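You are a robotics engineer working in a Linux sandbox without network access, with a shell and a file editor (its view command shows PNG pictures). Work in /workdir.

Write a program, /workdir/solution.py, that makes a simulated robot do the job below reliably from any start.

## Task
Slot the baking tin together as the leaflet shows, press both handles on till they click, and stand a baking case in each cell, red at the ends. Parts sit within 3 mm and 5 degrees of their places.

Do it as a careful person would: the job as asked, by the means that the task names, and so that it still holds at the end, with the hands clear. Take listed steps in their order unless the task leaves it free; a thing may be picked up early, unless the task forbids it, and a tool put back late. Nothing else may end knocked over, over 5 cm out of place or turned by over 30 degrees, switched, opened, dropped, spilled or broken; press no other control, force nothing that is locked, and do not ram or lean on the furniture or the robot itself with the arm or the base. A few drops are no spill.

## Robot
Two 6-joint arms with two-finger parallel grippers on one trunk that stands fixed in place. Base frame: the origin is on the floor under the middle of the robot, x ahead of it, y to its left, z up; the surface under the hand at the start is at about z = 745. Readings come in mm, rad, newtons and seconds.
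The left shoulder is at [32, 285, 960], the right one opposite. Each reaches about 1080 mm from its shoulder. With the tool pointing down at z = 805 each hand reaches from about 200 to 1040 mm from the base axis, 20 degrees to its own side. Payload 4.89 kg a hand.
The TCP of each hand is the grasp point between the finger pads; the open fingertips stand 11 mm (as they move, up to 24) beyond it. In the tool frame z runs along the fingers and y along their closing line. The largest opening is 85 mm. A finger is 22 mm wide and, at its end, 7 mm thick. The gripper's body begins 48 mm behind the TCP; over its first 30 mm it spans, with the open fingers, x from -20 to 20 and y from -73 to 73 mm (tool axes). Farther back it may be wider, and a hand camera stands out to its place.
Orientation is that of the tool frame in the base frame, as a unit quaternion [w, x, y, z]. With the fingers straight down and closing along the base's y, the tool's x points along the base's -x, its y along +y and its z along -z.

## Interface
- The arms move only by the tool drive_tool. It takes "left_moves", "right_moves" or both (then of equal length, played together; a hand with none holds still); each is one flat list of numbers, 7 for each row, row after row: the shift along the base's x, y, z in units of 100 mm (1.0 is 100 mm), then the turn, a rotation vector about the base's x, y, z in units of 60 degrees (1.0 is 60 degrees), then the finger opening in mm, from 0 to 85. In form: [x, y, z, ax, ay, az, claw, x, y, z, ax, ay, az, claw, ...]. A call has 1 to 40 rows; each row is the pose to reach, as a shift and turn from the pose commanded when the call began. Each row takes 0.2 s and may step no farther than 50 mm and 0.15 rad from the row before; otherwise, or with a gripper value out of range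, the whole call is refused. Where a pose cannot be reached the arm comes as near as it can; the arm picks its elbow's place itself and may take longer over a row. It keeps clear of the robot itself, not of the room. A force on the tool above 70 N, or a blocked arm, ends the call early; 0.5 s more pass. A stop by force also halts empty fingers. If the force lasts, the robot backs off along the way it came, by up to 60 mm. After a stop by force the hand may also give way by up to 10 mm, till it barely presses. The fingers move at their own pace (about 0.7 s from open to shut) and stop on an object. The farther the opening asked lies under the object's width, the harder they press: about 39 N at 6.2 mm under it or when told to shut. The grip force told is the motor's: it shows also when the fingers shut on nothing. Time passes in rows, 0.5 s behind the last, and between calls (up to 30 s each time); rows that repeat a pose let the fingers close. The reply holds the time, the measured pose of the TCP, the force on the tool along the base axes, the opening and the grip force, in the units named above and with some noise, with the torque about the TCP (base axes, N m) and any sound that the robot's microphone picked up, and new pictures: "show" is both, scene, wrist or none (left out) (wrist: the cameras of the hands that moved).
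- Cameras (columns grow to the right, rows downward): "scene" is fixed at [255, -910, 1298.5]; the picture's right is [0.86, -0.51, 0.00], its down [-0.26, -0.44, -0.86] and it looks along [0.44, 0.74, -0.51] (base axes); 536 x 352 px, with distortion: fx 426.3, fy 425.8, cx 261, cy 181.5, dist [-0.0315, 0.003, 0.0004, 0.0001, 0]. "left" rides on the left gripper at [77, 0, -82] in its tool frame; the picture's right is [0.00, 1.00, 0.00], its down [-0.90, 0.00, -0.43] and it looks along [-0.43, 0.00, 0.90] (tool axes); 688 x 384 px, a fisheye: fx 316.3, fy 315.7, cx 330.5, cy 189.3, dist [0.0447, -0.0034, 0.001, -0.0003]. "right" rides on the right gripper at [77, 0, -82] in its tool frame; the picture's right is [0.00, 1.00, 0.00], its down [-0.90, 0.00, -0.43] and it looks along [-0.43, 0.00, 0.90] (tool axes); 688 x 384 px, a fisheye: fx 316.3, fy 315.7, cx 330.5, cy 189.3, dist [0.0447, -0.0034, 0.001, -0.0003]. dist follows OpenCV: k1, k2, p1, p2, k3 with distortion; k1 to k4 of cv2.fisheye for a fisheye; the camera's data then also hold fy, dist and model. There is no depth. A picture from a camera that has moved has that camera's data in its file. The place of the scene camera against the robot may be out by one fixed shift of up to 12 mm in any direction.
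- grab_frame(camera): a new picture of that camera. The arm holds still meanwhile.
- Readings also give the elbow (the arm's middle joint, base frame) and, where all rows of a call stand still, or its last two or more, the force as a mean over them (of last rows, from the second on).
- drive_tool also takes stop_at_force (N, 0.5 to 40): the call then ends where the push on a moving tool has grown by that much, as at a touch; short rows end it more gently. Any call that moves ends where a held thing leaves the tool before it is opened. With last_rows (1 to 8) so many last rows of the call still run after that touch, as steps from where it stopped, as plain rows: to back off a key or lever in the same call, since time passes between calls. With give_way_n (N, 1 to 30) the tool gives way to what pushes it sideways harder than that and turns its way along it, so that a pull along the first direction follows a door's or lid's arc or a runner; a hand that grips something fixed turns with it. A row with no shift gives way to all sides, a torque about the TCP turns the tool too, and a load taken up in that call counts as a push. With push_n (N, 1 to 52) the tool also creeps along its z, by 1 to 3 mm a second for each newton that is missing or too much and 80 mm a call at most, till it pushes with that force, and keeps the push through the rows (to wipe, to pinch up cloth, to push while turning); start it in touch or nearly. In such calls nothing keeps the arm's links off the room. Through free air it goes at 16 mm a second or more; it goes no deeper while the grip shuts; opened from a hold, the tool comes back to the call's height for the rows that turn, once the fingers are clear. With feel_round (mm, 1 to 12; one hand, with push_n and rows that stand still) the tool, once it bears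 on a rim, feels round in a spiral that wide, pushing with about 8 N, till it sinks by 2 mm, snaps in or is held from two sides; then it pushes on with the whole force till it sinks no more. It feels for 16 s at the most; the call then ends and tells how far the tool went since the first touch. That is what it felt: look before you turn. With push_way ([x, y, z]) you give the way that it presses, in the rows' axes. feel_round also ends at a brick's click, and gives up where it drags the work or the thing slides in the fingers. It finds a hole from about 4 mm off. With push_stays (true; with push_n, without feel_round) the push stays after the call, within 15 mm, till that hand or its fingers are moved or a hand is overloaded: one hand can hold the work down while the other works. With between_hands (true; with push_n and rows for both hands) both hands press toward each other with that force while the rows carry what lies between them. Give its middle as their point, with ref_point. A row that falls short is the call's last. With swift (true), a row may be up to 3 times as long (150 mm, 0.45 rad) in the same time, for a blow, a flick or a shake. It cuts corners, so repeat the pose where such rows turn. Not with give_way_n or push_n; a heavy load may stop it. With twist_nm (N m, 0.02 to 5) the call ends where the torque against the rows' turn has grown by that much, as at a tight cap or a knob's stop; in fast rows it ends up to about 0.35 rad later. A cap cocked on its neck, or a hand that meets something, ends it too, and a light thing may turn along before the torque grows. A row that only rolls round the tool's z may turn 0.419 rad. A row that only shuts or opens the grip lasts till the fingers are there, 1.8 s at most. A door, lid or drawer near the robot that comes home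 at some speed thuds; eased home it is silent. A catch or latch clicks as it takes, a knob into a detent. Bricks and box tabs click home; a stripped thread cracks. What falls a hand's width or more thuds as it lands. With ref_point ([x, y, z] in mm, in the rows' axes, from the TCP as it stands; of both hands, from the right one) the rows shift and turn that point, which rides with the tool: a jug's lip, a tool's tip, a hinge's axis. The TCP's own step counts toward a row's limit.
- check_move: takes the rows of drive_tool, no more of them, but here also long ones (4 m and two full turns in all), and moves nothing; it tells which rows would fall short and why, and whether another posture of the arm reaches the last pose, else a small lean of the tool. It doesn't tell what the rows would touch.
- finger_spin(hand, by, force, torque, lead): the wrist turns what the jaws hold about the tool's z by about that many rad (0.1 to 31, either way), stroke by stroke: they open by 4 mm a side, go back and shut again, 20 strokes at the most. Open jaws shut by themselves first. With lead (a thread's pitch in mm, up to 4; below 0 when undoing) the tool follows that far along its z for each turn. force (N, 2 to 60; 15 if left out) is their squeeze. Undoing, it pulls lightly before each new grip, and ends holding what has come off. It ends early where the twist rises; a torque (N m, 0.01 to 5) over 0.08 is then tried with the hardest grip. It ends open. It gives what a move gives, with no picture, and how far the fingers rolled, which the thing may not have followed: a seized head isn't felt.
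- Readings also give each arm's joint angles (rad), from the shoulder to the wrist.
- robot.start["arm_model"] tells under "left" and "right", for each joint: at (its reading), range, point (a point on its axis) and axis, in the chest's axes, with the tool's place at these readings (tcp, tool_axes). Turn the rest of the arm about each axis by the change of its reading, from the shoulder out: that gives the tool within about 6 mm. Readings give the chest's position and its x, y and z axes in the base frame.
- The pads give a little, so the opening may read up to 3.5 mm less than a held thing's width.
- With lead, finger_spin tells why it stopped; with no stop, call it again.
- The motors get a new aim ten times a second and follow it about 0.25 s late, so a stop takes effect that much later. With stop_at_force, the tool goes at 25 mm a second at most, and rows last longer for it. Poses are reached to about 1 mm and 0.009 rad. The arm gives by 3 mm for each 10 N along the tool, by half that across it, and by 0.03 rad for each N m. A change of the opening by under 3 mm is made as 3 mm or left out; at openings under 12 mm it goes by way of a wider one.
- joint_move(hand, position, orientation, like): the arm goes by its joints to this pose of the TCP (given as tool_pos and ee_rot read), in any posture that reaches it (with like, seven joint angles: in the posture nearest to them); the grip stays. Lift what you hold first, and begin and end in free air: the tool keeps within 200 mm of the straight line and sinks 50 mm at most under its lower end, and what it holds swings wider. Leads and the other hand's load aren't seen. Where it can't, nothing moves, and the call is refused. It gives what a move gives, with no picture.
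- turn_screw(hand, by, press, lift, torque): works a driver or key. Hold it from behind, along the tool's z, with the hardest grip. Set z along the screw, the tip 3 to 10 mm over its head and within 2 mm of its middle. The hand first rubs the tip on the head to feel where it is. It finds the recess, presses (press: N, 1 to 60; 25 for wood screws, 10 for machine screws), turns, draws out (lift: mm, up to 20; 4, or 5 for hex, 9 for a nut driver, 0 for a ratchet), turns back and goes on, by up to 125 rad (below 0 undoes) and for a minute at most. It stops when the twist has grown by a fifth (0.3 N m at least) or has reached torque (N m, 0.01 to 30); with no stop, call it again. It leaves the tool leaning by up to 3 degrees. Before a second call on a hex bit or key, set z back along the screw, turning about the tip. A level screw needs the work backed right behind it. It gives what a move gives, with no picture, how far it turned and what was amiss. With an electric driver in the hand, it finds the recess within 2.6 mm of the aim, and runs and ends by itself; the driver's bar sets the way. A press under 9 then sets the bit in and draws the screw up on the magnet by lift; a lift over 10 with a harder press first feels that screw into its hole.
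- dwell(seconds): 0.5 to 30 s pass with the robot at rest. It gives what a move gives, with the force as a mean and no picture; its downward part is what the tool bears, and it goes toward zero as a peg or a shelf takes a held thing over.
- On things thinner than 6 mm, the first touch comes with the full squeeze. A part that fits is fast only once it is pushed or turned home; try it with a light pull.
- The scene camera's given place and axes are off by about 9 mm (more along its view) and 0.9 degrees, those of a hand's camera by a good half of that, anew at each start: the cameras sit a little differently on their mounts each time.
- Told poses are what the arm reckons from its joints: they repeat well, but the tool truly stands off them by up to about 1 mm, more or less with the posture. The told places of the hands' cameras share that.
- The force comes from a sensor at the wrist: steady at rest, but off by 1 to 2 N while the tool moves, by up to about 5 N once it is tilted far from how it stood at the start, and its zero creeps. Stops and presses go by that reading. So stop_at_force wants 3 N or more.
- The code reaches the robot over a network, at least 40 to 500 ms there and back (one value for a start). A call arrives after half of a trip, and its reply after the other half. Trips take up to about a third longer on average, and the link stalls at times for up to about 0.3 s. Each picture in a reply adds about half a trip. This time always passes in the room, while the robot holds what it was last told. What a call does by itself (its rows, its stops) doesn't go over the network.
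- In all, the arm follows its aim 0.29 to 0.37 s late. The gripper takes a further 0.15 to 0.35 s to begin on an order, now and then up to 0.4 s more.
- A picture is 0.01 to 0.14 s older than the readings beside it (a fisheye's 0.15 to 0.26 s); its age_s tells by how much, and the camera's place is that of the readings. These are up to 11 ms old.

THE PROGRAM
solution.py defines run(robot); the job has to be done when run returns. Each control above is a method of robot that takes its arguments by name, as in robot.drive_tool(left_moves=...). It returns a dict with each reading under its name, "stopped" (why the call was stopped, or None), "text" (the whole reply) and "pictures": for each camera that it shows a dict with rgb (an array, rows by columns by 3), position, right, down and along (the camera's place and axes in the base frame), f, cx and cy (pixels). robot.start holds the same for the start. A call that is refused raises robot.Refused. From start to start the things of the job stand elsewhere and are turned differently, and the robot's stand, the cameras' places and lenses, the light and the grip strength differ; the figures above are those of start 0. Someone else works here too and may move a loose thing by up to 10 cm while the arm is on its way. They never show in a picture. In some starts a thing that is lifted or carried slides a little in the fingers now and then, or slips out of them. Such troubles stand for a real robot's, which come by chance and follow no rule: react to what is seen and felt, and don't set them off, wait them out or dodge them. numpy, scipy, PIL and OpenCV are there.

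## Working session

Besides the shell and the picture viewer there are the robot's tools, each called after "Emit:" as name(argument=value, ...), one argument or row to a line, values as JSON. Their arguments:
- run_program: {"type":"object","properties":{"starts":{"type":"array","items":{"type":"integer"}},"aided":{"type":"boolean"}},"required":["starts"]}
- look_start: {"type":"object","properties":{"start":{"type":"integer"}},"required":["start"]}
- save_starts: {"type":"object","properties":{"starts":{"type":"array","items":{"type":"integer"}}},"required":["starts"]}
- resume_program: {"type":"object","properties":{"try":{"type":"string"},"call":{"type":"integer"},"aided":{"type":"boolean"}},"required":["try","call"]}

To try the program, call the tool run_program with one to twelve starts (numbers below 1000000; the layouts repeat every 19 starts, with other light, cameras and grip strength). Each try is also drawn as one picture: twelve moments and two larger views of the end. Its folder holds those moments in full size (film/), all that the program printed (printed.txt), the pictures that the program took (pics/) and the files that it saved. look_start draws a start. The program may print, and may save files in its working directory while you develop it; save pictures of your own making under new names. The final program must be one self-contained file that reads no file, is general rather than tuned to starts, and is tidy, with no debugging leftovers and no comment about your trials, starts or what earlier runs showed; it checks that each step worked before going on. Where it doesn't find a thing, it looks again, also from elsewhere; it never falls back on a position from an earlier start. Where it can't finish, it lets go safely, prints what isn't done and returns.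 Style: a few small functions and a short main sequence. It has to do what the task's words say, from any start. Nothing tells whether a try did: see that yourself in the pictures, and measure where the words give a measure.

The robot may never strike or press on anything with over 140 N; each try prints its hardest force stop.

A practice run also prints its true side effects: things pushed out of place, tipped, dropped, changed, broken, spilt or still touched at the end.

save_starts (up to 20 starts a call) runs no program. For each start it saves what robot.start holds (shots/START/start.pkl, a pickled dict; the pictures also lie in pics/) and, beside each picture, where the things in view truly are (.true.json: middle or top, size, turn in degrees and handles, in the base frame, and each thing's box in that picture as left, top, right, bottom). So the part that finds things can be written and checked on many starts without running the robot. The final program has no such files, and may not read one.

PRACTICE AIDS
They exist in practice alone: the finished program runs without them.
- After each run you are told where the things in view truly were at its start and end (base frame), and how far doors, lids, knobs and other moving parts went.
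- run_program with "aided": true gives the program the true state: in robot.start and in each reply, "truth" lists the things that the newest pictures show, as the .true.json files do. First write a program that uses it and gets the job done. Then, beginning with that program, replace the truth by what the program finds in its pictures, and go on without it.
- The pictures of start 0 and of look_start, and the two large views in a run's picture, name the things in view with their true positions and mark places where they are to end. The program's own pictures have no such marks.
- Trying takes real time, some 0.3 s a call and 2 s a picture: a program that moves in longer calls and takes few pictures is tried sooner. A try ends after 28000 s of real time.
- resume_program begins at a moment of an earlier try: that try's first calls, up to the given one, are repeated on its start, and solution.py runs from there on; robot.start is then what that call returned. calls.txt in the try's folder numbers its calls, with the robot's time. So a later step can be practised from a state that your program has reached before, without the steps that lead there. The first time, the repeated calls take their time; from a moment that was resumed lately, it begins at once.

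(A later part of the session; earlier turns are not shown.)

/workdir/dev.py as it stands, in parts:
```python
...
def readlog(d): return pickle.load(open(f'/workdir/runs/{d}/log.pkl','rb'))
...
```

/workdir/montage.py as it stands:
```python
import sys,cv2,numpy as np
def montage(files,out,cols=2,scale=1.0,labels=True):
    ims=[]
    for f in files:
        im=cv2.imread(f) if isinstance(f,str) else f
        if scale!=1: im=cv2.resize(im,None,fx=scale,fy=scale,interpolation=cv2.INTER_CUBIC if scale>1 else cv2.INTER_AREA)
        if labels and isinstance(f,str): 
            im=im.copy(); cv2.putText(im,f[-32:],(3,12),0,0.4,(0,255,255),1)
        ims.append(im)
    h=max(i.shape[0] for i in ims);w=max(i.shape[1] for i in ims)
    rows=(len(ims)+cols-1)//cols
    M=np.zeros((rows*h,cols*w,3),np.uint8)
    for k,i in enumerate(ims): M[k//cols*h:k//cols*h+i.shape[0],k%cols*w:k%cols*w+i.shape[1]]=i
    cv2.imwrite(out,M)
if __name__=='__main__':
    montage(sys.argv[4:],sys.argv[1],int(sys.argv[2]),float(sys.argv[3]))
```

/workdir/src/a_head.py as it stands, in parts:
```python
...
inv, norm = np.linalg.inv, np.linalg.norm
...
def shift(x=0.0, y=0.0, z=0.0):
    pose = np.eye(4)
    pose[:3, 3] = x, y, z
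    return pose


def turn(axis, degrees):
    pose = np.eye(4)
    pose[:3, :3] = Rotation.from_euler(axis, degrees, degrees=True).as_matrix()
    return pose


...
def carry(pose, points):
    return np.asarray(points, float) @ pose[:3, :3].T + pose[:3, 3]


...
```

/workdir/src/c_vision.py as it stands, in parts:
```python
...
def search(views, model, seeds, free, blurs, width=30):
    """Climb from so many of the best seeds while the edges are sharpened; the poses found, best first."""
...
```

```bash
cd /workdir; grep -v '^ *[0-9]* *seen' runs/010_start4/notes.txt | cut -c1-190
```

```text
 20 calibrated left (667.2 -9.2 745.2 y-99.6 l0.0) 0.11 [0.79 0.73 0.72 0.78]
 40 calibrated right (667.8 -9.5 745.0 y-99.6 l0.0) 0.16 [0.8  0.75 0.73 0.77]
 40 long wall [  0. -62.   4.] 89.2
 70   close long wall (693.5 295.0 755.1 y90.0 l0.0) 0.8
 70   cost -31.5 13.76
 72   pick (693.5 295.0 755.1 y90.0 l0.0) again (693.3 295.3 755.1 y90.1 l0.0) 0.91 top [-0.    0.   47.95] 90
 76   grip 0.31 2.9 33.3 [-0.2, -0.4, 0.2]
 77 FORCED STEPS [np.int64(4), np.int64(8), np.int64(11)]
 79   tin (667.1 -8.9 745.1 y-99.6 l0.0) 0.84
 81   dipped 0.36 [0.5, -0.4, -0.3]
 82   level [-0.7, -1.0, -0.8] [0.04, 0.01, 0.0]
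 83   lowered -0.2 [ 0.09  0.06 -0.2 ] [-0.4, -0.1, 1.6]
 89   seated [ 0.52 -0.02 -0.31  0.    0.    0.07] 0.83 0.8
 89 long wall [ 0. 62.  4.] 213.7
 93   close long wall (771.3 294.9 755.0 y-90.0 l0.0) 0.78
 93   cost -31.5 13.45
 95   pick (771.3 294.9 755.1 y-90.0 l0.0) again (771.4 295.2 755.1 y-89.9 l0.0) 0.9 top [ 0.   -0.   47.95] 90
 99   grip 0.17 2.9 33.6 [-0.5, -0.3, 0.0]
102   tin (667.0 -8.9 745.1 y-99.5 l0.0) 0.81
104   dipped 0.59 [-0.1, -0.1, -0.4]
105   level [-0.1, -0.1, -0.6] [0.08, -0.02, -0.01]
106   lowered 0.0 [ 0.02  0.02 -0.  ] [0.3, -0.6, 1.2]
112   seated [-0.13 -0.24 -0.39  0.    0.   -0.03] 0.83 0.77
112 short wall [-120.    0.    4.] 269.0
116   close short wall (576.8 295.2 754.6 y-90.1 l0.0) 0.74
116   cost -31.5 13.13
118   pick (576.8 295.2 755.1 y-90.1 l0.0) again (576.6 295.0 755.1 y-90.0 l0.0) 0.78 top [ 0.   -0.   47.95] 90
122   grip 0.36 2.9 33.2 [-0.4, -0.5, 0.3]
125   tin (666.7 -8.7 745.1 y-99.5 l0.0) 0.82
127   dipped 0.43 [-0.1, -0.9, -0.1]
128   level [2.3, -1.0, 1.0] [0.04, -0.16, -0.01]
129   lowered 0.2 [ 0.03 -0.19  0.2 ] [-0.3, -0.9, 1.1]
135   seated [-0.87  0.01  0.07  0.    0.   -0.14] 0.8 0.8
135 short wall [120.   0.   4.] 320.1
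139   close short wall (498.4 294.7 755.2 y-89.9 l0.0) 0.69
139   cost -31.5 13.25
141   pick (498.4 294.7 755.1 y-89.9 l0.0) again (498.2 295.1 755.1 y-90.0 l0.0) 0.76 top [-0.    0.   47.95] -90
145   grip 0.32 2.9 33.1 [-0.3, -0.4, 1.0]
148   tin (667.2 -9.0 745.1 y-99.6 l0.0) 0.82
150   dipped 0.49 [0.1, 0.0, -0.3]
151   level [-0.9, -0.6, 0.4] [0.13, 0.0, -0.02]
152   lowered 3.93 [0.72 0.02 3.9 ] [-0.5, -0.9, 0.9]
153   pushed 3.9 [ 0.12 -0.18  3.9 ] [0.0, -1.1, 1.0]
159   seated [-0.06  0.36 -0.38  0.    0.   -0.04] 0.82 0.81
159 long divider [0. 0. 4.] 375.1
163   close long divider (732.3 294.8 754.1 y90.0 l0.0) 0.83
163   cost -31.5 34.58
165   pick (732.3 294.8 755.1 y90.0 l0.0) again (732.4 294.8 755.1 y90.0 l0.0) 0.89 top [-0.    0.   47.95] -90
169   grip 0.68 2.9 33.2 [0.0, -0.3, 0.6]
171 TROUBLE FORCED drop [673.4  13.6 880.9]
171 long divider [0. 0. 4.] 401.1
179   trail (676.9 19.1 811.8 y-138.8 l22.3) 0.12
179   fallen (683.8 49.5 794.6 y31.6 l89.5) [695.28  30.72 794.81] 0.74 0.9 27.14
179   fallen (816.7 88.0 777.9 y-78.4 l141.6) [827.62  96.16 760.69] 0.4 0.19 174.33
179   fallen (692.4 60.0 778.4 y29.5 l101.4) [703.01  41.24 774.11] 0.11 0.84 39.86
179   fallen (693.1 53.7 780.1 y32.0 l80.8) [704.67  35.35 783.64] 0.09 0.91 37.46
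179   cost -10.87 12.16
181   pick (683.8 49.5 794.6 y31.6 l89.5) again (683.9 49.4 794.6 y31.6 l89.5) 0.86 side [-14.91  20.28  22.2 ] 32
185   grip -5.47 44.2 37.2 [0.2, -0.3, 0.2]
187   in hand [ 0.32  0.26 -0.81  0.41  0.69  0.13] 0.82
188 TROUBLE the long divider slipped out of the fingers [627.2  99.3 909.5]
188 long divider [0. 0. 4.] 466.9
196   trail (634.3 129.8 873.9 y24.2 l90.1) 0.08
196   fallen (651.3 98.6 796.4 y25.1 l87.3) [660.61  78.71 797.45] 0.67 0.86 33.47
196   fallen (654.4 245.8 798.1 y90.1 l177.6) [655.19 245.29 776.16] 0.42 0.53 140.42
196   fallen (654.6 105.6 747.5 y22.3 l91.5) [662.97  85.31 746.93] 0.15 0.72 30.14
196   fallen (615.2 300.8 801.6 y-89.4 l172.6) [615.13 297.92 779.81] 0.45 0.58 194.0
196   cost -2.98 6.08
198   pick (651.3 98.6 796.4 y25.1 l87.3) again (652.0 98.6 796.4 y25.1 l87.3) 0.8 side [45.68 19.39 22.96] 25
202   grip -5.25 44.2 37.5 [-0.2, -0.3, 0.4]
204   in hand [ 0.65  0.21 -0.63  0.96 -0.15 -0.13] 0.77
210   handover 25.43 28.62 [-22.     0.    47.95] 23.0 [-0.34 -0.28 -0.55 -0.46  0.13 -0.11] 0.79
213   grip 0.25 2.9 32.8 [0.7, -0.8, -0.6]
218   tin (667.5 -9.2 745.1 y-99.6 l0.0) 0.78
220   lowered -0.64 [ 0.06  0.54 -0.68] [0.4, -0.4, 1.4]
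226   seated [-0.74 -0.12  0.21  0.    0.    0.23] 0.88 0.78
226 short divider [-58.   0.   4.] 581.8
232   close short divider (615.6 295.1 755.1 y-90.0 l0.0) 0.76
232   cost -28.4 13.14
234   pick (615.6 295.1 755.1 y-90.0 l0.0) again (615.5 295.6 755.1 y-90.1 l0.0) 0.89 top [-31.     0.    47.95] 90
238   grip 0.36 2.9 32.4 [-0.6, 0.0, 0.5]
241   tin (666.8 -9.0 745.1 y-99.5 l0.0) 0.82
243   lowered 0.42 [0.84 0.01 0.34] [0.6, -0.3, 1.9]
249   seated [ 0.27 -0.28 -0.56  0.    0.    0.04] 0.81 0.84
249 short divider [0. 0. 4.] 638.7
253   close short divider (537.5 295.1 754.5 y90.0 l0.0) 0.75
253   cost -28.4 66.91
255   pick (537.5 295.1 755.1 y90.0 l0.0) again (537.6 295.3 755.1 y90.0 l0.0) 0.89 top [-31.     0.    47.95] 90
259   grip 0.26 2.9 32.2 [-0.1, -0.3, 0.1]
262   tin (667.0 -9.1 745.1 y-99.5 l0.0) 0.78
264   lowered 0.17 [ 0.1  -0.41  0.14] [-0.4, -0.2, 1.1]
270   seated [ 0.42 -0.51 -0.37  0.    0.   -0.2 ] 0.81 0.83
270 short divider [58.  0.  4.] 684.5
274   close short divider (654.3 294.7 754.5 y-90.0 l0.0) 0.76
274   cost -28.4 91.96
276   pick (654.3 294.7 755.1 y-90.0 l0.0) again (654.6 295.4 755.1 y-89.9 l0.0) 0.92 top [-31.     0.    47.95] 90
280   grip 0.31 2.9 32.4 [-0.1, -0.4, 0.3]
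283   tin (667.3 -9.0 745.1 y-99.6 l0.0) 0.81
285   lowered 0.06 [0.28 0.26 0.04] [0.6, -0.5, 1.1]
291   seated [ 0.3   0.39 -0.22  0.    0.   -0.02] 0.8 0.83
291 handle [-120.    0.   48.] 735.1
317   close handle (720.6 -350.7 754.6 y180.0 l0.0) 0.74
317   close handle (720.7 -405.7 754.3 y-0.1 l0.0) 0.73
317   cost -36.0 23.94
319   pick (720.6 -350.7 755.1 y180.0 l0.0) again (719.9 -350.6 755.1 y179.9 l0.0) 0.72 top [-0.    0.   32.63] 0
323   grip 0.5 12.2 38.0 [1.1, -0.6, 0.4]
325 TROUBLE FORCED drop [ 706.2 -262.6  865.7]
325 handle [-120.    0.   48.] 827.1
333   trail (717.1 -332.2 754.9 y179.9 l0.0) 0.75
333   cost -35.99 29.09
335   pick (717.1 -332.2 755.1 y179.9 l0.0) again (717.1 -332.3 755.1 y179.8 l0.0) 0.76 top [-0.    0.   32.63] 0
339   grip 0.57 12.2 38.0 [0.1, -0.3, 0.4]
342   tin (667.5 -9.3 745.1 y-99.5 l0.0) 0.82
344   pressed [ 0.31 -0.29  3.4 ] [0.5, -0.1, 0.8] 
345   pressed [-0.09 -0.19  2.2 ] [0.3, -0.6, 1.6] snap
347 handle [120.   0.  48.] 880.8
351   close handle (720.5 -405.6 754.3 y-0.1 l0.0) 0.74
351   cost -35.99 41.0
353   pick (720.5 -405.6 755.1 y-0.1 l0.0) again (720.1 -405.7 755.1 y0.0 l0.0) 0.7 top [-0.    0.   32.63] 0
357   grip 0.24 12.2 37.5 [0.1, -0.5, 0.8]
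360   tin (667.1 -9.2 745.1 y-99.5 l0.0) 0.87
362   pressed [-0.03  0.3   1.4 ] [0.7, -0.4, 1.3] 
363   pressed [ 0.27 -0.2   0.2 ] [0.0, 0.1, 2.2] snap
365 cream baking case [-29. -31.   4.] 920.2
371   close cream baking case (843.5 -2.1 764.5 y91.4 l56.8) 0.58
371   close cream baking case (873.7 -35.1 773.6 y-11.3 l83.5) 0.59
371   cost 7.99 4.13
373   pick (873.7 -35.1 773.6 y-11.3 l83.5) again (872.5 -34.1 773.6 y-10.5 l83.5) 0.1 side [-0.   10.56 12.  ] 78
373 TROUBLE the cream baking case is no longer there [867.2 -39.8 846.3]
373 cream baking case [-29. -31.   4.] 938.1
400   close red baking case (761.4 -235.5 753.6 y179.9 l0.0) 0.77
400   close cream baking case (676.7 -235.1 757.0 y2.9 l1.0) 0.67
400   close cream baking case (593.4 -220.3 754.6 y-3.0 l0.0) 0.79
400   cost -35.85 7.27
402   pick (593.4 -220.3 755.1 y-3.0 l0.0) again (592.8 -220.1 755.1 y-3.1 l0.0) 0.76 top [-0.    0.   66.28] -3
406   grip 0.29 46.1 14.2 [0.8, -0.1, 1.0]
409   tin (667.5 -8.8 745.1 y-99.6 l0.0) 0.71
411   lowered -0.39 [ 0.27 -0.06 -0.4 ] [1.0, -0.2, 1.4]
417   seated [-0.81  0.29  0.    0.    0.   -0.65] 0.71 0.8
417 cream baking case [-29.  31.   4.] 1047.6
421   close red baking case (761.6 -235.7 753.6 y-0.2 l0.0) 0.78
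421   close cream baking case (677.0 -235.3 757.5 y3.3 l0.9) 0.69
421   close red baking case (601.6 -300.8 754.2 y124.8 l1.4) 0.61
421   cost -34.95 35.56
423   pick (677.0 -235.3 757.5 y3.3 l0.9) again (676.6 -235.2 757.5 y2.8 l0.9) 0.63 top [ 0.   -0.   66.28] 3
427   grip 0.32 46.1 14.8 [0.5, -0.2, 1.5]
429 TROUBLE FORCED drop [694.2 -45.6 900.7]
429 cream baking case [-29.  31.   4.] 1072.8
439   trail (692.9 -44.8 823.0 y83.6 l0.3) 0.12
439   fallen (875.8 -31.4 765.3 y-114.7 l44.3) [894.32 -30.34 784.26] 0.66 0.87 200.82
439   fallen (678.1 -112.1 803.1 y140.9 l58.2) [673.21 -90.14 817.11] 0.47 0.92 48.98
439   fallen (894.3 -31.3 808.8 y-156.3 l147.1) [879.94 -31.64 786.54] 0.43 0.9 186.38
439   fallen (898.8 -33.2 776.1 y-3.1 l85.4) [897.09 -59.57 778.26] 0.5 0.63 203.45
439   cost 57.87 0.34
441   pick (678.1 -112.1 803.1 y140.9 l58.2) again (677.9 -112.4 803.1 y140.1 l58.2) 0.57 top [-0.   -0.   66.28] 35
445   grip 0.7 46.1 13.8 [0.5, -1.2, -1.3]
448   tin (667.0 -8.6 745.1 y-99.4 l0.0) 0.72
450   lowered 0.11 [-0.01 -0.2   0.11] [-0.4, -0.1, 0.8]
456   seated [-0.74 -0.15  0.    0.    0.   -0.29] 0.6 0.74
456 cream baking case [ 29. -31.   4.] 1170.0
462   close red baking case (601.3 -300.3 753.6 y-56.0 l0.0) 0.75
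462   close red baking case (516.3 -391.2 755.3 y87.1 l1.2) 0.64
462   close cream baking case (594.4 -391.2 755.3 y179.2 l1.4) 0.69
462   cost -34.58 18.0
464   pick (594.4 -391.2 755.1 y179.2 l0.0) again (594.1 -391.2 755.1 y179.9 l0.0) 0.4 top [-0.    0.   66.28] -1
468   grip 0.34 46.1 14.3 [0.4, -0.1, 1.3]
471   tin (667.6 -9.2 745.1 y-99.6 l0.0) 0.68
473   lowered -0.01 [ 0.83  0.21 -0.1 ] [0.5, -0.4, 1.2]
479   seated [ 0.47  0.86  0.    0.    0.   -0.26] 0.71 0.73
479 cream baking case [29. 31.  4.] 1224.1
485   close cream baking case (886.0 -29.8 777.9 y178.7 l92.5) 0.65
485   close handle (918.2 -20.6 782.7 y91.2 l52.4) 0.42
485   close cream baking case (893.3 -75.2 746.9 y175.0 l26.1) 0.49
485   close cream baking case (899.4 -74.2 731.4 y174.5 l19.7) 0.46
485   cost -8.36 70.7
486 TROUBLE the left hand cannot reach [885. -16. 845.] [882.2 -12.3 860.2]
486 cream baking case [29. 31.  4.] 1244.0
492   close red baking case (515.4 -390.5 755.1 y177.1 l0.0) 0.69
492   close cream baking case (495.2 -311.3 755.2 y20.2 l0.0) 0.71
492   cost -34.99 10.18
494   pick (495.2 -311.3 755.1 y20.2 l0.0) again (495.2 -311.7 755.1 y19.8 l0.0) 0.68 top [-0.    0.   66.28] 20
498   grip 0.6 46.1 14.8 [0.3, -0.3, 1.3]
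501   tin (667.8 -9.5 745.1 y-99.7 l0.0) 0.68
503   lowered -0.19 [-0.21  0.15 -0.2 ] [0.2, 0.1, 1.3]
509   seated [-0.31  0.02  0.    0.    0.   -0.51] 0.65 0.7
509 red baking case [-87. -31.   4.] 1292.3
517   close red baking case (515.2 -390.6 755.3 y-2.8 l0.0) 0.62
517   cost -35.86 37.79
519   pick (515.2 -390.6 755.1 y-2.8 l0.0) again (514.6 -390.8 755.1 y-3.5 l0.0) 0.54 top [-0.    0.   66.28] -3
523   grip 0.45 46.1 14.1 [0.3, -0.1, 1.3]
526   tin (667.2 -9.2 745.1 y-99.5 l0.0) 0.61
528   lowered -0.08 [ 0.3   0.23 -0.1 ] [0.7, 0.1, 1.5]
534   seated [-0.41 -0.33  0.    0.    0.   -0.21] 0.71 0.71
534 red baking case [-87.  31.   4.] 1346.1
542   close red baking case (601.3 -300.3 753.6 y-56.0 l0.0) 0.0
548   close red baking case (763.2 -239.5 752.0 y-1.0 l0.0) 0.88
548   cost -35.95 40.17
549 TROUBLE the right hand cannot reach [ 763. -240.  858.] [623.5 123.5 909.1]
549 red baking case [-87.  31.   4.] 1363.8
557   close red baking case (507.8 -172.9 751.5 y-113.9 l16.7) 0.76
557   cost -18.14 31.18
559   pick (507.8 -172.9 751.5 y-113.9 l16.7) again (507.2 -173.0 751.5 y-114.7 l16.7) 0.56 top [ 0.    0.   66.28] -23
563   grip 0.67 46.1 16.0 [-0.1, 0.9, 1.6]
566   tin (667.8 -9.2 745.1 y-99.5 l0.0) 0.65
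567 TROUBLE the right hand cannot reach [713.  72. 887.] [710.4  60.  903.5]
567 red baking case [-87.  31.   4.] 1396.3
581   trail (509.9 -165.2 750.9 y-112.2 l13.6) 0.7
581   cost -19.02 37.22
583   pick (509.9 -165.2 750.9 y-112.2 l13.6) again (509.4 -165.2 750.9 y-112.2 l13.6) 0.58 top [ 0.   -0.   66.28] 68
587   grip 0.66 46.1 13.4 [-0.1, 0.6, 1.4]
590   tin (667.4 -9.3 745.1 y-99.5 l0.0) 0.63
592   lowered -0.66 [ 0.01  0.13 -0.66] [0.8, -0.1, 1.5]
598   seated [-0.32 -0.08  0.    0.    0.   -0.19] 0.66 0.67
598 red baking case [ 87. -31.   4.] 1479.0
626   close red baking case (600.6 -300.4 754.7 y34.8 l0.0) 0.68
626   cost -34.26 81.06
628   pick (600.6 -300.4 755.1 y34.8 l0.0) again (600.2 -300.6 755.1 y34.9 l0.0) 0.57 top [-0.    0.   66.28] 35
632   grip 0.29 46.1 15.8 [0.5, -0.6, 1.3]
635   tin (667.1 -9.4 745.1 y-99.4 l0.0) 0.56
637   lowered -3.87 [-0.04  0.06 -3.9 ] [0.4, 0.0, 1.1]
643   seated [2.09 0.09 0.   0.   0.   0.14] 0.68 0.66
643 TROUBLE the red baking case does not sit right [595.  -45.5 909.2]
643 red baking case [ 87. -31.   4.] 1599.2
651   trail (622.9 -92.7 746.2 y80.1 l0.3) 0.4
651   fallen (623.7 -95.3 746.5 y-100.2 l3.9) [623.31 -93.56 772.99] 0.38 0.84 1.53
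651   fallen (760.3 -235.3 755.3 y-91.3 l1.1) [ 759.82 -235.05  781.77] 0.75 0.98 198.07
651   fallen (626.1 -91.2 745.2 y-101.9 l7.1) [623.32 -89.38 771.5 ] 0.16 0.8 2.9
651   fallen (769.9 -263.0 776.2 y-171.7 l128.8) [ 769.36 -242.37  759.55] 0.26 0.67 209.97
651   cost 9.71 2.7
653   pick (623.7 -95.3 746.5 y-100.2 l3.9) again (623.7 -95.6 746.5 y-100.1 l3.9) 0.52 top [ 0.   -0.   70.78] 80
657   grip 0.63 46.1 14.1 [0.3, 0.0, 1.3]
660   tin (667.5 -8.9 745.1 y-99.7 l0.0) 0.59
662   lowered -1.21 [ 0.26  0.51 -1.27] [0.9, 0.2, 1.4]
668   seated [-3.88 -0.56  0.    0.    0.    0.7 ] 0.7 0.66
668 TROUBLE the red baking case does not sit right [595.4 -45.4 908.8]
668 red baking case [ 87. -31.   4.] 1687.4
676   trail (623.3 -85.7 749.2 y-98.6 l0.0) 0.45
676   fallen (623.3 -86.0 749.5 y170.5 l0.7) [623.29 -85.63 776.03] 0.45 0.83 0.46
676   fallen (755.7 -233.5 756.7 y-94.9 l5.9) [ 758.31 -234.03  783.04] 0.55 0.98 200.46
676   fallen (768.3 -237.7 742.3 y91.3 l4.4) [ 767.65 -239.58  768.73] 0.27 0.95 210.87
676   fallen (612.4 -91.3 815.3 y84.0 l147.2) [626.12 -86.91 793.06] 0.2 0.88 3.14
676   cost -0.82 3.43
678   pick (623.3 -86.0 749.1 y170.5 l0.0) again (622.8 -86.5 749.1 y171.0 l0.0) 0.77 top [ 0.    0.   66.28] 81
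682   grip 0.46 46.1 14.4 [0.4, -0.7, 1.2]
685   tin (667.9 -8.5 745.1 y-99.6 l0.0) 0.64
687   lowered 0.24 [0.37 0.43 0.2 ] [0.5, -0.3, 1.0]
693   seated [-1.82  0.27  0.    0.    0.   -0.12] 0.69 0.65
693 red baking case [87. 31.  4.] 1775.1
697   close red baking case (760.2 -235.5 755.4 y0.6 l0.0) 0.67
697   cost -35.97 43.62
699   pick (760.2 -235.5 755.1 y0.6 l0.0) again (759.8 -235.4 755.1 y0.6 l0.0) 0.59 top [-0.    0.   66.28] 1
703   grip 0.38 46.1 15.6 [0.7, -0.5, 1.2]
706   tin (667.4 -9.3 745.1 y-99.4 l0.0) 0.58
708   lowered -0.09 [ 0.28 -0.16 -0.1 ] [0.4, -0.1, 1.3]
714   seated [-0.36 -0.28  0.    0.    0.   -0.07] 0.7 0.62
714 cream baking case [-29. -31.   4.] 1821.7
718   seated [-0.74 -2.67  0.    0.    0.   -0.26] 0.71 0.66
718 TROUBLE the cream baking case does not sit right [613.7  68.7 909.2]
718 cream baking case [-29. -31.   4.] 1826.7
728   trail (639.2 26.5 746.5 y-98.5 l0.0) 0.35
728   fallen (638.2 27.4 745.6 y-6.4 l2.7) [639.23  26.65 772.05] 0.33 0.93 1.17
728   fallen (626.3 -34.8 739.1 y-99.1 l2.8) [627.58 -34.54 765.53] 0.22 0.94 61.31
728   fallen (702.4 14.0 780.7 y-15.1 l29.3) [715.3   13.11 803.84] 0.2 0.84 76.64
728   fallen (503.8 -37.0 755.2 y125.4 l56.5) [481.7  -36.95 769.8 ] 0.44 0.48 169.89
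736   trail (639.0 25.7 746.4 y-101.3 l0.0) 0.35
736   fallen (641.8 30.1 746.3 y83.0 l4.0) [640.82  28.5  772.72] 0.37 0.93 3.16
736   fallen (629.6 -33.2 737.6 y79.8 l1.3) [629.25 -33.66 764.11] 0.27 0.95 60.13
736   fallen (520.1 -93.9 779.1 y86.4 l56.7) [497.96 -93.4  793.67] 0.24 0.72 185.02
736   fallen (712.1 14.5 754.8 y-100.1 l16.8) [704.81  17.   780.22] 0.19 0.91 65.7
736   cost 16.27 -1.35
738   pick (641.8 30.1 746.3 y83.0 l4.0) again (642.2 30.9 746.3 y81.3 l4.0) 0.6 top [-0.    0.   66.28] 83
742   grip 1.48 48.3 18.5 [-10.1, 1.1, 4.1]
745   tin (670.7 -9.2 745.1 y-99.4 l0.0) 0.56
747   lowered 0.37 [ 0.29 -0.18  0.35] [-0.2, -0.1, 0.2]
753   seated [3.77 2.04 0.   0.   0.   0.51] 0.64 0.63
753 TROUBLE the cream baking case does not sit right [623.9  68.7 898.2]
753 cream baking case [-29. -31.   4.] 1974.9
761   trail (646.1 19.6 749.6 y81.9 l0.2) 0.45
761   fallen (639.5 -9.9 775.5 y-8.9 l85.3) [643.59  16.18 777.71] 0.47 0.86 4.64
761   fallen (439.4 31.6 796.2 y-31.0 l102.2) [433.98   6.3  790.56] 0.43 0.82 212.62
761   fallen (646.4 21.1 734.8 y81.2 l2.5) [647.32  21.7  761.32] 0.22 0.9 2.02
761   fallen (634.3 -23.6 740.9 y169.1 l5.1) [633.52 -25.85 767.25] 0.22 0.95 47.6
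761   cost 68.64 -6.65
763   pick (639.5 -9.9 775.5 y-8.9 l85.3) again (639.4 -10.2 775.5 y-8.4 l85.3) 0.37 side [  0.   -10.56  12.  ] 81
766 TROUBLE something is in the way of the fingers at the cream baking case [641.3  -1.5 814.2]
766 cream baking case [-29. -31.   4.] 2033.0
775   trail (645.7 19.9 749.9 y-98.5 l0.5) 0.49
775   fallen (645.6 19.9 749.9 y81.6 l0.6) [645.76  19.71 776.36] 0.45 0.9 4.56
775   fallen (712.4 -49.6 774.2 y-101.3 l95.1) [686.44 -44.97 771.78] 0.4 0.89 74.61
775   fallen (785.2 -37.4 776.0 y48.7 l48.0) [804.89 -35.97 793.72] 0.31 0.71 169.73
775   fallen (904.1 -35.7 781.7 y157.7 l82.9) [900.55 -61.79 784.96] 0.54 0.65 268.74
775   cost 10.94 1.95
777   pick (645.6 19.9 749.1 y81.6 l0.0) again (645.7 19.9 749.1 y81.2 l0.0) 0.73 top [ 0.   -0.   70.78] 82
781   grip 0.38 46.1 15.7 [-0.1, -0.1, 0.4]
784   tin (670.6 -9.1 745.1 y-99.5 l0.0) 0.55
786   lowered 0.04 [ 0.55 -0.22  0.  ] [0.0, -0.2, 0.7]
792   seated [ 0.1   0.17  0.    0.    0.   -0.76] 0.62 0.65
792 cream baking case [-29.  31.   4.] 2125.4
796   seated [-0.77  1.52  0.    0.    0.    1.35] 0.61 0.67
796 cream baking case [ 29. -31.   4.] 2130.8
800   seated [ 0.21 -2.21  0.    0.    0.   -0.26] 0.66 0.64
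800 TROUBLE the cream baking case does not sit right [614.7  11.7 898.5]
800 cream baking case [ 29. -31.   4.] 2136.3
808   trail (630.9 -32.9 744.5 y-99.7 l2.4) 0.39
808   fallen (633.7 -33.0 748.7 y-9.3 l1.0) [633.29 -33.09 775.2 ] 0.4 0.9 0.19
808   fallen (635.6 24.3 735.3 y80.0 l7.3) [638.84  25.44 761.55] 0.21 0.85 58.63
808   fallen (695.7 -40.4 780.7 y152.5 l27.8) [707.97 -41.88 804.11] 0.18 0.87 75.3
808   fallen (400.1 -25.9 801.1 y43.4 l122.3) [422.54 -26.07 786.92] 0.55 0.82 210.78
808   cost 10.98 -0.99
810   pick (633.7 -33.0 749.1 y-9.3 l0.0) again (633.3 -32.9 749.1 y-9.0 l0.0) 0.78 top [ 0.    0.   66.28] 81
814   grip 0.41 46.1 13.8 [-0.3, 0.1, 0.4]
817   tin (670.9 -9.0 745.1 y-99.6 l0.0) 0.61
819   lowered 0.25 [ 0.51 -0.41  0.2 ] [0.1, -0.2, 0.9]
825   seated [-0.44  0.45  0.    0.    0.   -0.09] 0.64 0.64
825 cream baking case [29. 31.  4.] 2223.8
829   seated [-0.13  2.01  0.    0.    0.   -0.74] 0.69 0.66
829 TROUBLE the cream baking case does not sit right [676.4   1.8 898.3]
829 cream baking case [29. 31.  4.] 2229.1
837   trail (698.2 -46.5 745.2 y-99.9 l3.3) 0.45
837   fallen (698.1 -41.9 742.9 y170.9 l2.3) [698.81 -42.71 769.42] 0.46 0.88 0.62
837   fallen (902.5 -28.3 781.0 y-169.5 l84.9) [896.89  -2.49 783.36] 0.54 0.64 202.44
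837   fallen (941.2 -25.5 764.8 y-82.1 l61.0) [918.27 -28.93 777.71] 0.52 0.92 220.14
837   fallen (915.0 -30.5 804.1 y82.7 l123.7) [893.02 -32.13 789.39] 0.45 0.86 194.73
837   cost 19.11 -2.13
839   pick (698.1 -41.9 742.9 y170.9 l2.3) again (698.1 -42.0 742.9 y171.1 l2.3) 0.34 top [-0.   -0.   66.28] 81
843   grip 2.18 48.3 18.4 [7.3, -1.7, 3.7]
846   tin (667.1 -8.5 745.1 y-99.7 l0.0) 0.6
848   lowered -2.13 [ 0.23 -0.12 -2.15] [0.5, 0.0, -0.1]
854   seated [ 1.78 -1.27  0.    0.    0.    0.1 ] 0.61 0.66
854 TROUBLE the cream baking case does not sit right [672.3   1.8 898.4]
854 cream baking case [29. 31.  4.] 2321.6
862   trail (691.1 -45.7 745.8 y168.7 l2.6) 0.43
862   fallen (691.9 -31.8 748.9 y79.7 l11.3) [691.62 -36.97 774.85] 0.41 0.95 7.21
862   fallen (941.4 -32.1 783.8 y-91.1 l98.7) [915.17 -31.8  779.75] 0.54 0.91 224.0
862   fallen (882.5 -3.5 768.5 y59.3 l43.3) [900.63  -2.17 787.75] 0.57 0.51 213.3
862   fallen (915.4 -52.6 803.7 y127.3 l127.4) [894.37 -54.16 787.59] 0.51 0.66 203.11
862   cost 36.91 -0.6
864   pick (691.9 -31.8 748.9 y79.7 l11.3) again (692.1 -32.5 748.9 y79.5 l11.3) 0.41 top [ 0.   -0.   70.78] 80
868   grip 1.14 46.1 14.4 [0.0, 0.2, 4.9]
871   tin (667.1 -8.6 745.1 y-99.7 l0.0) 0.62
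873   lowered 37.56 [-0.08 -0.24 37.56] [0.0, 0.1, -0.3]
873 TROUBLE the cream baking case does not go into its place [692.7 -42.6 859.4]
873 cream baking case [29. 31.  4.] 2395.2
```

View /workdir/runs/010_start4/film.png

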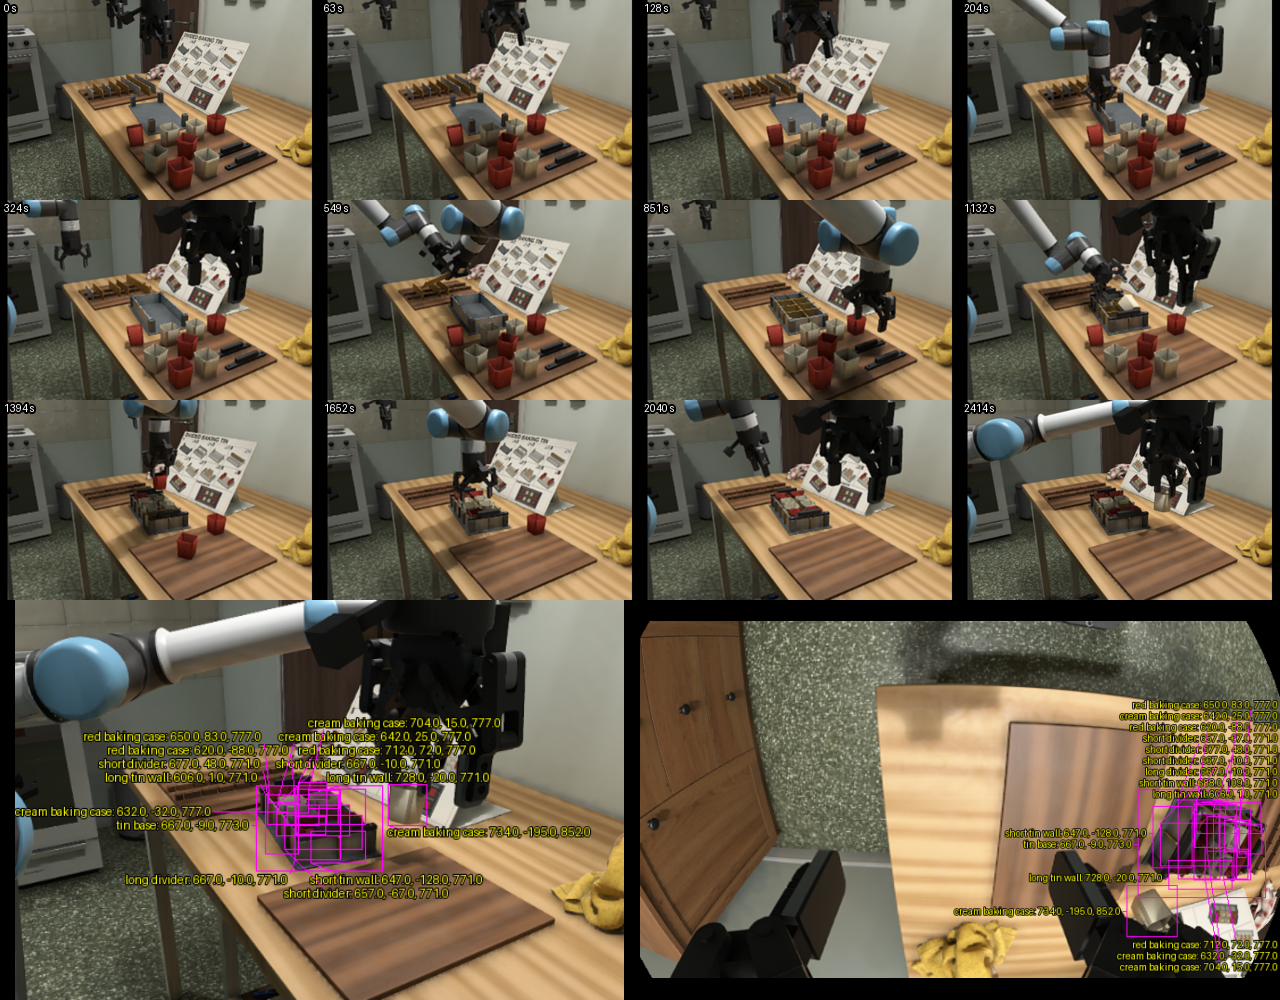

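```bash
cd /workdir; cat tmp/show.py; cat > tmp/cases.py <<'E'
exec(open('/workdir/dev.py').read())
import re
run=sys.argv[1]
L=readlog(run)
notes=[l for l in open(f'runs/{run}/notes.txt')]
hs=[float(re.search(r'y(-?[\d.]+) l',l).group(1)) for l in notes if ' tin (' in l]
h=np.median(hs)
last={}
for i,(n,kw,r) in enumerate(L):
    t=r.get('truth')
    if not t or not r.get('pictures'): continue
    base=[x for x in t if x['name']=='tin base']
    if base: B=shift(*base[0]['centre'][:2],745)@turn('z',h)
    for x in t:
        if 'case' in x['name'] and 'B' in globals():
            p=carry(inv(B),x['centre'])
            if abs(p[0])<110 and abs(p[1])<55 and p[2]<34:
                key=(int(round((p[0]-29)/58)*58+29),31*int(np.sign(p[1])))
                v=(tuple(x['centre']),x.get('turn_deg',x.get('turn')))
                if last.get(key)!=v: print(i,key,np.round(p[:2]-key,1),v,B[:2,3]); last[key]=v
E
python3 tmp/cases.py 010_start4
```

```text
exec(open('/workdir/dev.py').read())
L=readlog(sys.argv[1]); a,b=int(sys.argv[2]),int(sys.argv[3])
for i in range(a,min(b+1,len(L))):
    n,kw,r=L[i]
    h='left' if 'left_moves' in kw or kw.get('camera')=='left' else 'right'
    if n=='grab_frame': print(i,n,h); continue
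    rows=len(kw.get(h+'_moves',[]))//7
    print(i,n,h,rows,{k:v for k,v in kw.items() if 'moves' not in k},'t%.1f'%r['time'],np.array(r[h+'_tool_pos']),'gap',r[h+'_finger_gap'],r[h+'_gripper_force'],'F',r[h+'_contact_force'],'T',r[h+'_wrist_torque'],r['stopped'] or '',[l for l in r['text'].splitlines() if 'heard' in l] or '')
415 (-29, -31) [-1.4  0.6] ((642.0, 26.0, 777.0), None) [667.  -9.]
448 (-29, -31) [-0.4  0.7] ((642.0, 25.0, 777.0), None) [667.  -9.]
454 (-29, -31) [-0.9 -2.4] ((639.0, 26.0, 777.0), None) [667.  -9.]
454 (-29, 31) [-0.4 -0.4] ((702.0, 15.0, 777.0), None) [667.  -9.]
477 (29, -31) [0.4 0.4] ((632.0, -33.0, 777.0), None) [667.  -9.]
507 (29, 31) [0.2 0.3] ((693.0, -43.0, 777.0), None) [667.  -9.]
507 (29, -31) [-0.2 -1.7] ((630.0, -32.0, 777.0), None) [667.  -9.]
532 (-87, -31) [-0.1  0.2] ((651.0, 82.0, 777.0), None) [667.  -9.]
596 (-87, 31) [-0.3  0. ] ((712.0, 72.0, 777.0), None) [667.  -9.]
596 (-87, -31) [-0.9 -1. ] ((650.0, 83.0, 777.0), None) [667.  -9.]
641 (87, -31) [2.3 0.3] ((622.0, -92.0, 777.0), None) [667.  -9.]
666 (87, -31) [-3.8  0.3] ((623.0, -86.0, 777.0), None) [667.  -9.]
691 (87, -31) [-1.8  0.6] ((623.0, -88.0, 777.0), None) [667.  -9.]
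712 (87, -31) [-1.5 -1.3] ((621.0, -88.0, 777.0), None) [667.  -9.]
745 (-87, 31) [-0.2 -1. ] ((715.0, 71.0, 777.0), None) [671. -10.]
745 (87, -31) [-2.3 -2.5] ((624.0, -88.0, 777.0), None) [671. -10.]
745 (29, 31) [-0.6 -0.9] ((696.0, -43.0, 777.0), None) [671. -10.]
745 (29, -31) [-0.  -2.7] ((633.0, -33.0, 777.0), None) [671. -10.]
745 (-29, 31) [-0.6  0.5] ((707.0, 14.0, 777.0), None) [671. -10.]
745 (-87, -31) [-0.8 -1.9] ((653.0, 82.0, 777.0), None) [671. -10.]
751 (-29, -31) [3.5 1.4] ((646.0, 20.0, 777.0), None) [671. -10.]
769 (-29, 31) [-0.8  1.5] ((708.0, 14.0, 777.0), None) [671. -10.]
790 (-29, -31) [-0.2 -0.3] ((645.0, 24.0, 777.0), None) [671. -10.]
817 (29, 31) [-0.7  0.1] ((697.0, -43.0, 777.0), None) [671. -10.]
823 (29, 31) [-0.1  2.2] ((699.0, -44.0, 777.0), None) [671. -10.]
823 (29, -31) [-0.5  0.3] ((636.0, -33.0, 777.0), None) [671. -10.]
846 (-87, 31) [-0.3  0. ] ((712.0, 72.0, 777.0), None) [667.  -9.]
846 (87, -31) [-1.3 -2.3] ((620.0, -88.0, 777.0), None) [667.  -9.]
846 (-29, -31) [-0.4  0.7] ((642.0, 25.0, 777.0), None) [667.  -9.]
846 (29, -31) [-0.5  0.3] ((632.0, -32.0, 777.0), None) [667.  -9.]
846 (-29, 31) [-0.8  1.5] ((704.0, 15.0, 777.0), None) [667.  -9.]
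846 (-87, -31) [-0.9 -1. ] ((650.0, 83.0, 777.0), None) [667.  -9.]
852 (29, 31) [ 1.6 -1.6] ((691.0, -44.0, 777.0), None) [667.  -9.]
```

```bash
cd /workdir; for s in 1 5 10 14; do echo == $s; grep -E 'TROUBLE|seated|lowered|dipped|^ *[0-9]+ [a-z]' runs/010_start$s/notes.txt | sed -E 's/ +/ /g; s/ 0\. 0\. / /; s/baking //' | awk '/TROUBLE/{print; next} /lowered/{l=$1" low "$3} /dipped/{d=$3} /seated/{printf "%s d%s %s\n", l, d, substr($0,index($0,"[")); l="";d=""}' | cut -c1-110; done
```

```text
== 1
 78 TROUBLE FORCED drop [523.7 57.1 880.7]
 97 TROUBLE stopped in row 9 (left hand): the held thing left the tool; the commanded pose is now the measured
100 TROUBLE the long wall slipped out of the fingers [576.9 30.7 831.4]
135 low 0.45 d0.24 [-0.72 -0.59 -0.2 0.17] 0.71 0.67
160 low -0.1 d0.84 [ 0.49 -0.11 -0.71 0.14] 0.76 0.65
181 TROUBLE the short wall does not find its groove [683.3 -10.4 845.3]
207 low 0.46 d0.47 [ 0.11 -0.08 -0.53 0.59] 0.74 0.6
224 TROUBLE the short wall slipped out of the fingers [400.6 301.1 856.2]
245 low 3.91 d1.47 [ 1.44 0.1 -0.99 0.27] 0.74 0.56
267 low 3.91 d [-0.51 -0.06 -0.68 0.51] 0.78 0.6
289 low 0.31 d [ 0.35 0.18 -0.65 0.4 ] 0.82 0.64
307 TROUBLE FORCED drop [547.2 133.9 881. ]
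322 TROUBLE the fingers missed the short divider [552.2 121.3 771.7]
355 low 0.19 d [-0.05 0.46 0.63 0.7 ] 0.69 0.67
378 low 18.6 d [-1.58 0.04 0.38 0.44] 0.77 0.58
458 low -1.78 d [-1.88 -0.4 0. 0.36] 0.51 0.58
464 TROUBLE the cream case does not sit right [562.9 62.4 901.9]
493 low -3.43 d [-1.59 -0.74 0. 0.69] 0.53 0.58
506 TROUBLE the right hand cannot reach [842. -72. 845.] [771.4 -46.4 891.9]
512 TROUBLE the cream case is no longer there [ 788.8 -115.6 843.9]
552 low 2.86 d [-1.59 -0.57 0. -0.07] 0.5 0.61
563 TROUBLE the right hand cannot reach [854. -97. 845.] [828.4 -78. 877. ]
578 low 3.71 d [-1.59 -0.93 0. -0.32] 0.5 0.54
599 low -3.69 d [-0.74 -0.32 0. 0.14] 0.45 0.57
620 low 0.23 d [-1.53 -0.26 0. -0.31] 0.6 0.51
641 low 0.23 d [-1.44 0. 0. 0.4 ] 0.57 0.51
659 TROUBLE FORCED drop [432.1 -62.7 899.5]
678 low 0.3 d [-0.56 0.15 0. -0.93] 0.61 0.48
699 low 0.11 d [-0.08 0.14 0. -0.01] 0.64 0.5
 d [-2.37 -0.67 0. -0.55] 0.49 0.5
709 TROUBLE the cream case does not sit right [562.3 62.1 901.6]
724 TROUBLE something is in the way of the fingers at the cream case [596.4 25.4 821.5]
772 TROUBLE the right hand cannot reach [ 908. -132. 845.] [ 839.6 -111.5 895. ]
793 low 0.21 d [-1.19 0.1 0. 0.98] 0.53 0.52
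 d [-1.07 -0.11 0. -0.02] 0.55 0.54
 d [-0.49 -0.01 0. -2.43] 0.49 0.54
 d [-0.36 -0.04 0. -0.3 ] 0.48 0.53
 d [-1.14 -1.96 0. 0.33] 0.7 0.51
823 TROUBLE the red case does not sit right [621.9 70.1 919. ]
837 TROUBLE the red case is no longer there [653. 26.5 852.4]
857 low -3.39 d [0.64 0.34 0. 1.02] 0.62 0.51
 d [-0.5 2.16 0. -0.29] 0.63 0.55
867 TROUBLE the red case does not sit right [623.1 8.1 919.2]
888 low -3.78 d [-1.04 -0.2 0. -0.82] 0.55 0.53
 d [-0.54 -0.06 0. -1.18] 0.57 0.47
 d [ 0.2 0.23 0. -0.15] 0.64 0.5
== 5
83 low 0.1 d0.54 [ 1.12 -0.17 -0.43 0. ] 0.79 0.77
106 low -0.07 d0.64 [ 1.1 -0.03 -0.68 -0.11] 0.76 0.73
129 low 2.5 d0.34 [ 0.11 0.07 0.06 -0.04] 0.85 0.77
148 TROUBLE FORCED drop [377.5 -37.7 880.1]
184 low 12.49 d0.63 [ 2.61 -3.21 3.61 -4.56] 0.34 0.73
191 TROUBLE the short wall does not sit right [421.5 -43.4 894. ]
214 TROUBLE the short wall does not go into its place [382.3 -71.3 826.3]
242 low 0.26 d0.73 [ 0.78 0.25 -1.02 -0.02] 0.78 0.77
263 low 0.11 d [-0.27 0.19 -0.6 0.23] 0.84 0.72
284 low 0.5 d [ 0.45 0.21 -0.42 0.18] 0.88 0.79
306 TROUBLE the short divider does not go into its place [506.3 -93. 816.5]
331 TROUBLE the short divider does not go into its place [506.4 -93.7 818.3]
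355 low 0.42 d [ 0.29 0.51 -0.7 0.18] 0.87 0.8
376 low 0.24 d [-0.13 0.45 -0.32 0.02] 0.83 0.8
469 low -0.18 d [-0.56 -0.53 0. 0.76] 0.72 0.81
490 low -0.09 d [-0.28 -0.32 0. -0.96] 0.68 0.76
511 low -0.52 d [-0.67 -0.31 0. 0.59] 0.75 0.76
532 low 0.0 d [ 0.56 -0.31 0. -0.13] 0.69 0.71
553 low -0.18 d [-0.65 0.02 0. 1.03] 0.73 0.69
571 TROUBLE FORCED drop [ 510.3 -194.9 899.8]
602 low -2.21 d [ 2.42 -0.2 0. -0.04] 0.67 0.62
608 TROUBLE the red case does not sit right [565.4 -40. 898.6]
623 TROUBLE something is in the way of the fingers at the red case [591.3 -81. 818.2]
637 TROUBLE something is in the way of the fingers at the red case [590.1 -82.4 836.3]
651 TROUBLE something is in the way of the fingers at the red case [590.3 -81.6 818. ]
665 TROUBLE something is in the way of the fingers at the red case [590. -82.3 836.4]
685 low -3.48 d [-1. -0.58 0. -0.11] 0.76 0.64
706 low 0.01 d [ 0.13 -0.04 0. 0.13] 0.77 0.69
724 TROUBLE FORCED drop [ 380. -110.4 899.6]
755 low -3.4 d [ 0.16 0.17 0. -0.57] 0.8 0.61
 d [-0.94 -2.08 0. -0.55] 0.62 0.62
765 TROUBLE the cream case does not sit right [499. 14.8 898.5]
777 TROUBLE the cream case is no longer there [527.2 -22.2 854.7]
791 TROUBLE something is in the way of the fingers at the cream case [528.4 -25.6 817.3]
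805 TROUBLE something is in the way of the fingers at the cream case [528. -25.5 819.3]
819 TROUBLE something is in the way of the fingers at the cream case [527.9 -27.5 816.8]
833 TROUBLE something is in the way of the fingers at the cream case [527.3 -27.3 819.5]
847 TROUBLE something is in the way of the fingers at the cream case [528.2 -23.1 811.9]
867 low -0.2 d [-0.14 0.18 0. -0.15] 0.66 0.63
 d [-0.9 2.56 0. -0.84] 0.69 0.66
877 TROUBLE the cream case does not sit right [515.4 -48.7 907.8]
896 low 0.21 d [-0.03 -0.08 0. -1.42] 0.63 0.65
 d [-0.84 -0.67 0. -1.83] 0.63 0.67
 d [0.08 0.1 0. 0.89] 0.62 0.66
 d [-1.51 -2.52 0. -1.81] 0.69 0.65
914 TROUBLE the red case does not sit right [564.5 20.1 907.1]
933 low 0.02 d [-0.42 -0.45 0. 0.24] 0.71 0.66
 d [-1.39 1.11 0. -1.67] 0.68 0.69
 d [ 0.26 0.16 0. -0.51] 0.78 0.68
 d [ 0.28 0.31 0. -0.01] 0.75 0.68
== 10
83 low -0.16 d0.58 [0.6 0.06 0.34 0.14] 0.76 0.73
106 low 0.13 d0.56 [ 0.91 -0.2 -0.3 0.01] 0.75 0.7
129 low 0.42 d0.33 [-0.25 -0.08 1.02 0.14] 0.83 0.8
152 low 0.31 d0.39 [ 0.07 -0.28 0.47 0.1 ] 0.79 0.73
173 low 0.22 d [-0.06 0.14 0.02 0.11] 0.83 0.7
194 low 0.04 d [0.49 0.2 1.17 0.28] 0.84 0.79
215 low 0.06 d [-0.06 -0.18 -0.23 -0.12] 0.8 0.78
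236 low -0.08 d [-0.43 0.17 0.4 0.22] 0.82 0.76
276 TROUBLE FORCED drop [ 683.9 -148.8 865.8]
322 TROUBLE the cream case is no longer there [ 820.1 -240.6 845.1]
362 low -0.09 d [ 0.02 0.04 0. -0.46] 0.57 0.72
373 TROUBLE the right hand cannot reach [ 890. -160. 845.] [ 825.5 -131.4 892.5]
388 low -0.25 d [-0.63 -0.24 0. -0.2 ] 0.6 0.7
409 low -0.19 d [-0.47 -0.44 0. -0.23] 0.52 0.66
430 low -0.09 d [-0.84 -0.45 0. 0.68] 0.57 0.65
448 TROUBLE FORCED drop [607.7 -54.7 898.6]
467 low -1.26 d [ 0.58 -0.53 0. -0.37] 0.69 0.62
488 low -0.66 d [-0.81 -0.34 0. -0.17] 0.65 0.63
506 TROUBLE FORCED drop [457.5 -86.6 899.1]
519 TROUBLE something is in the way of the fingers at the red case [442.1 -94.1 812.4]
533 TROUBLE something is in the way of the fingers at the red case [442.4 -94.1 812. ]
543 TROUBLE the right hand cannot reach [ 360. -137. 845.] [ 378.7 -115.8 883.5]
552 TROUBLE the right hand cannot reach [ 360. -137. 845.] [ 378. -115.5 883.3]
565 TROUBLE something is in the way of the fingers at the red case [441.9 -94.1 811.7]
575 TROUBLE the right hand cannot reach [ 360. -137. 845.] [ 378.7 -116.6 883.3]
584 TROUBLE the right hand cannot reach [ 360. -137. 845.] [ 378.6 -116.2 884.4]
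597 TROUBLE something is in the way of the fingers at the red case [442. -93.9 811.8]
== 14
 78 TROUBLE FORCED drop [668. -44.4 881.4]
114 low -0.22 d0.47 [-0.41 0.21 -1.34 -0.1 ] 0.68 0.66
137 low -0.05 d0.37 [-0.22 0.11 -1.49 -0.03] 0.68 0.7
162 low 0.23 d0.45 [-0.01 0.23 0.54 0.11] 0.81 0.79
187 low -0.18 d0.59 [0.67 0.26 0.44 0.09] 0.82 0.74
208 low 0.0 d [-0.47 0.43 -1.84 -0.01] 0.73 0.69
229 low 0.33 d [-0.24 0.43 -1.41 0.08] 0.85 0.74
250 low 0.17 d [ 0.13 0.43 -1.06 0.09] 0.81 0.7
271 low -0.05 d [ 0.05 0.33 -0.83 -0.02] 0.82 0.71
323 TROUBLE FORCED drop [667.6 -94.3 897.9]
355 TROUBLE the left hand cannot reach [ 799. -154. 848.] [ 771.5 -167.2 872.1]
```

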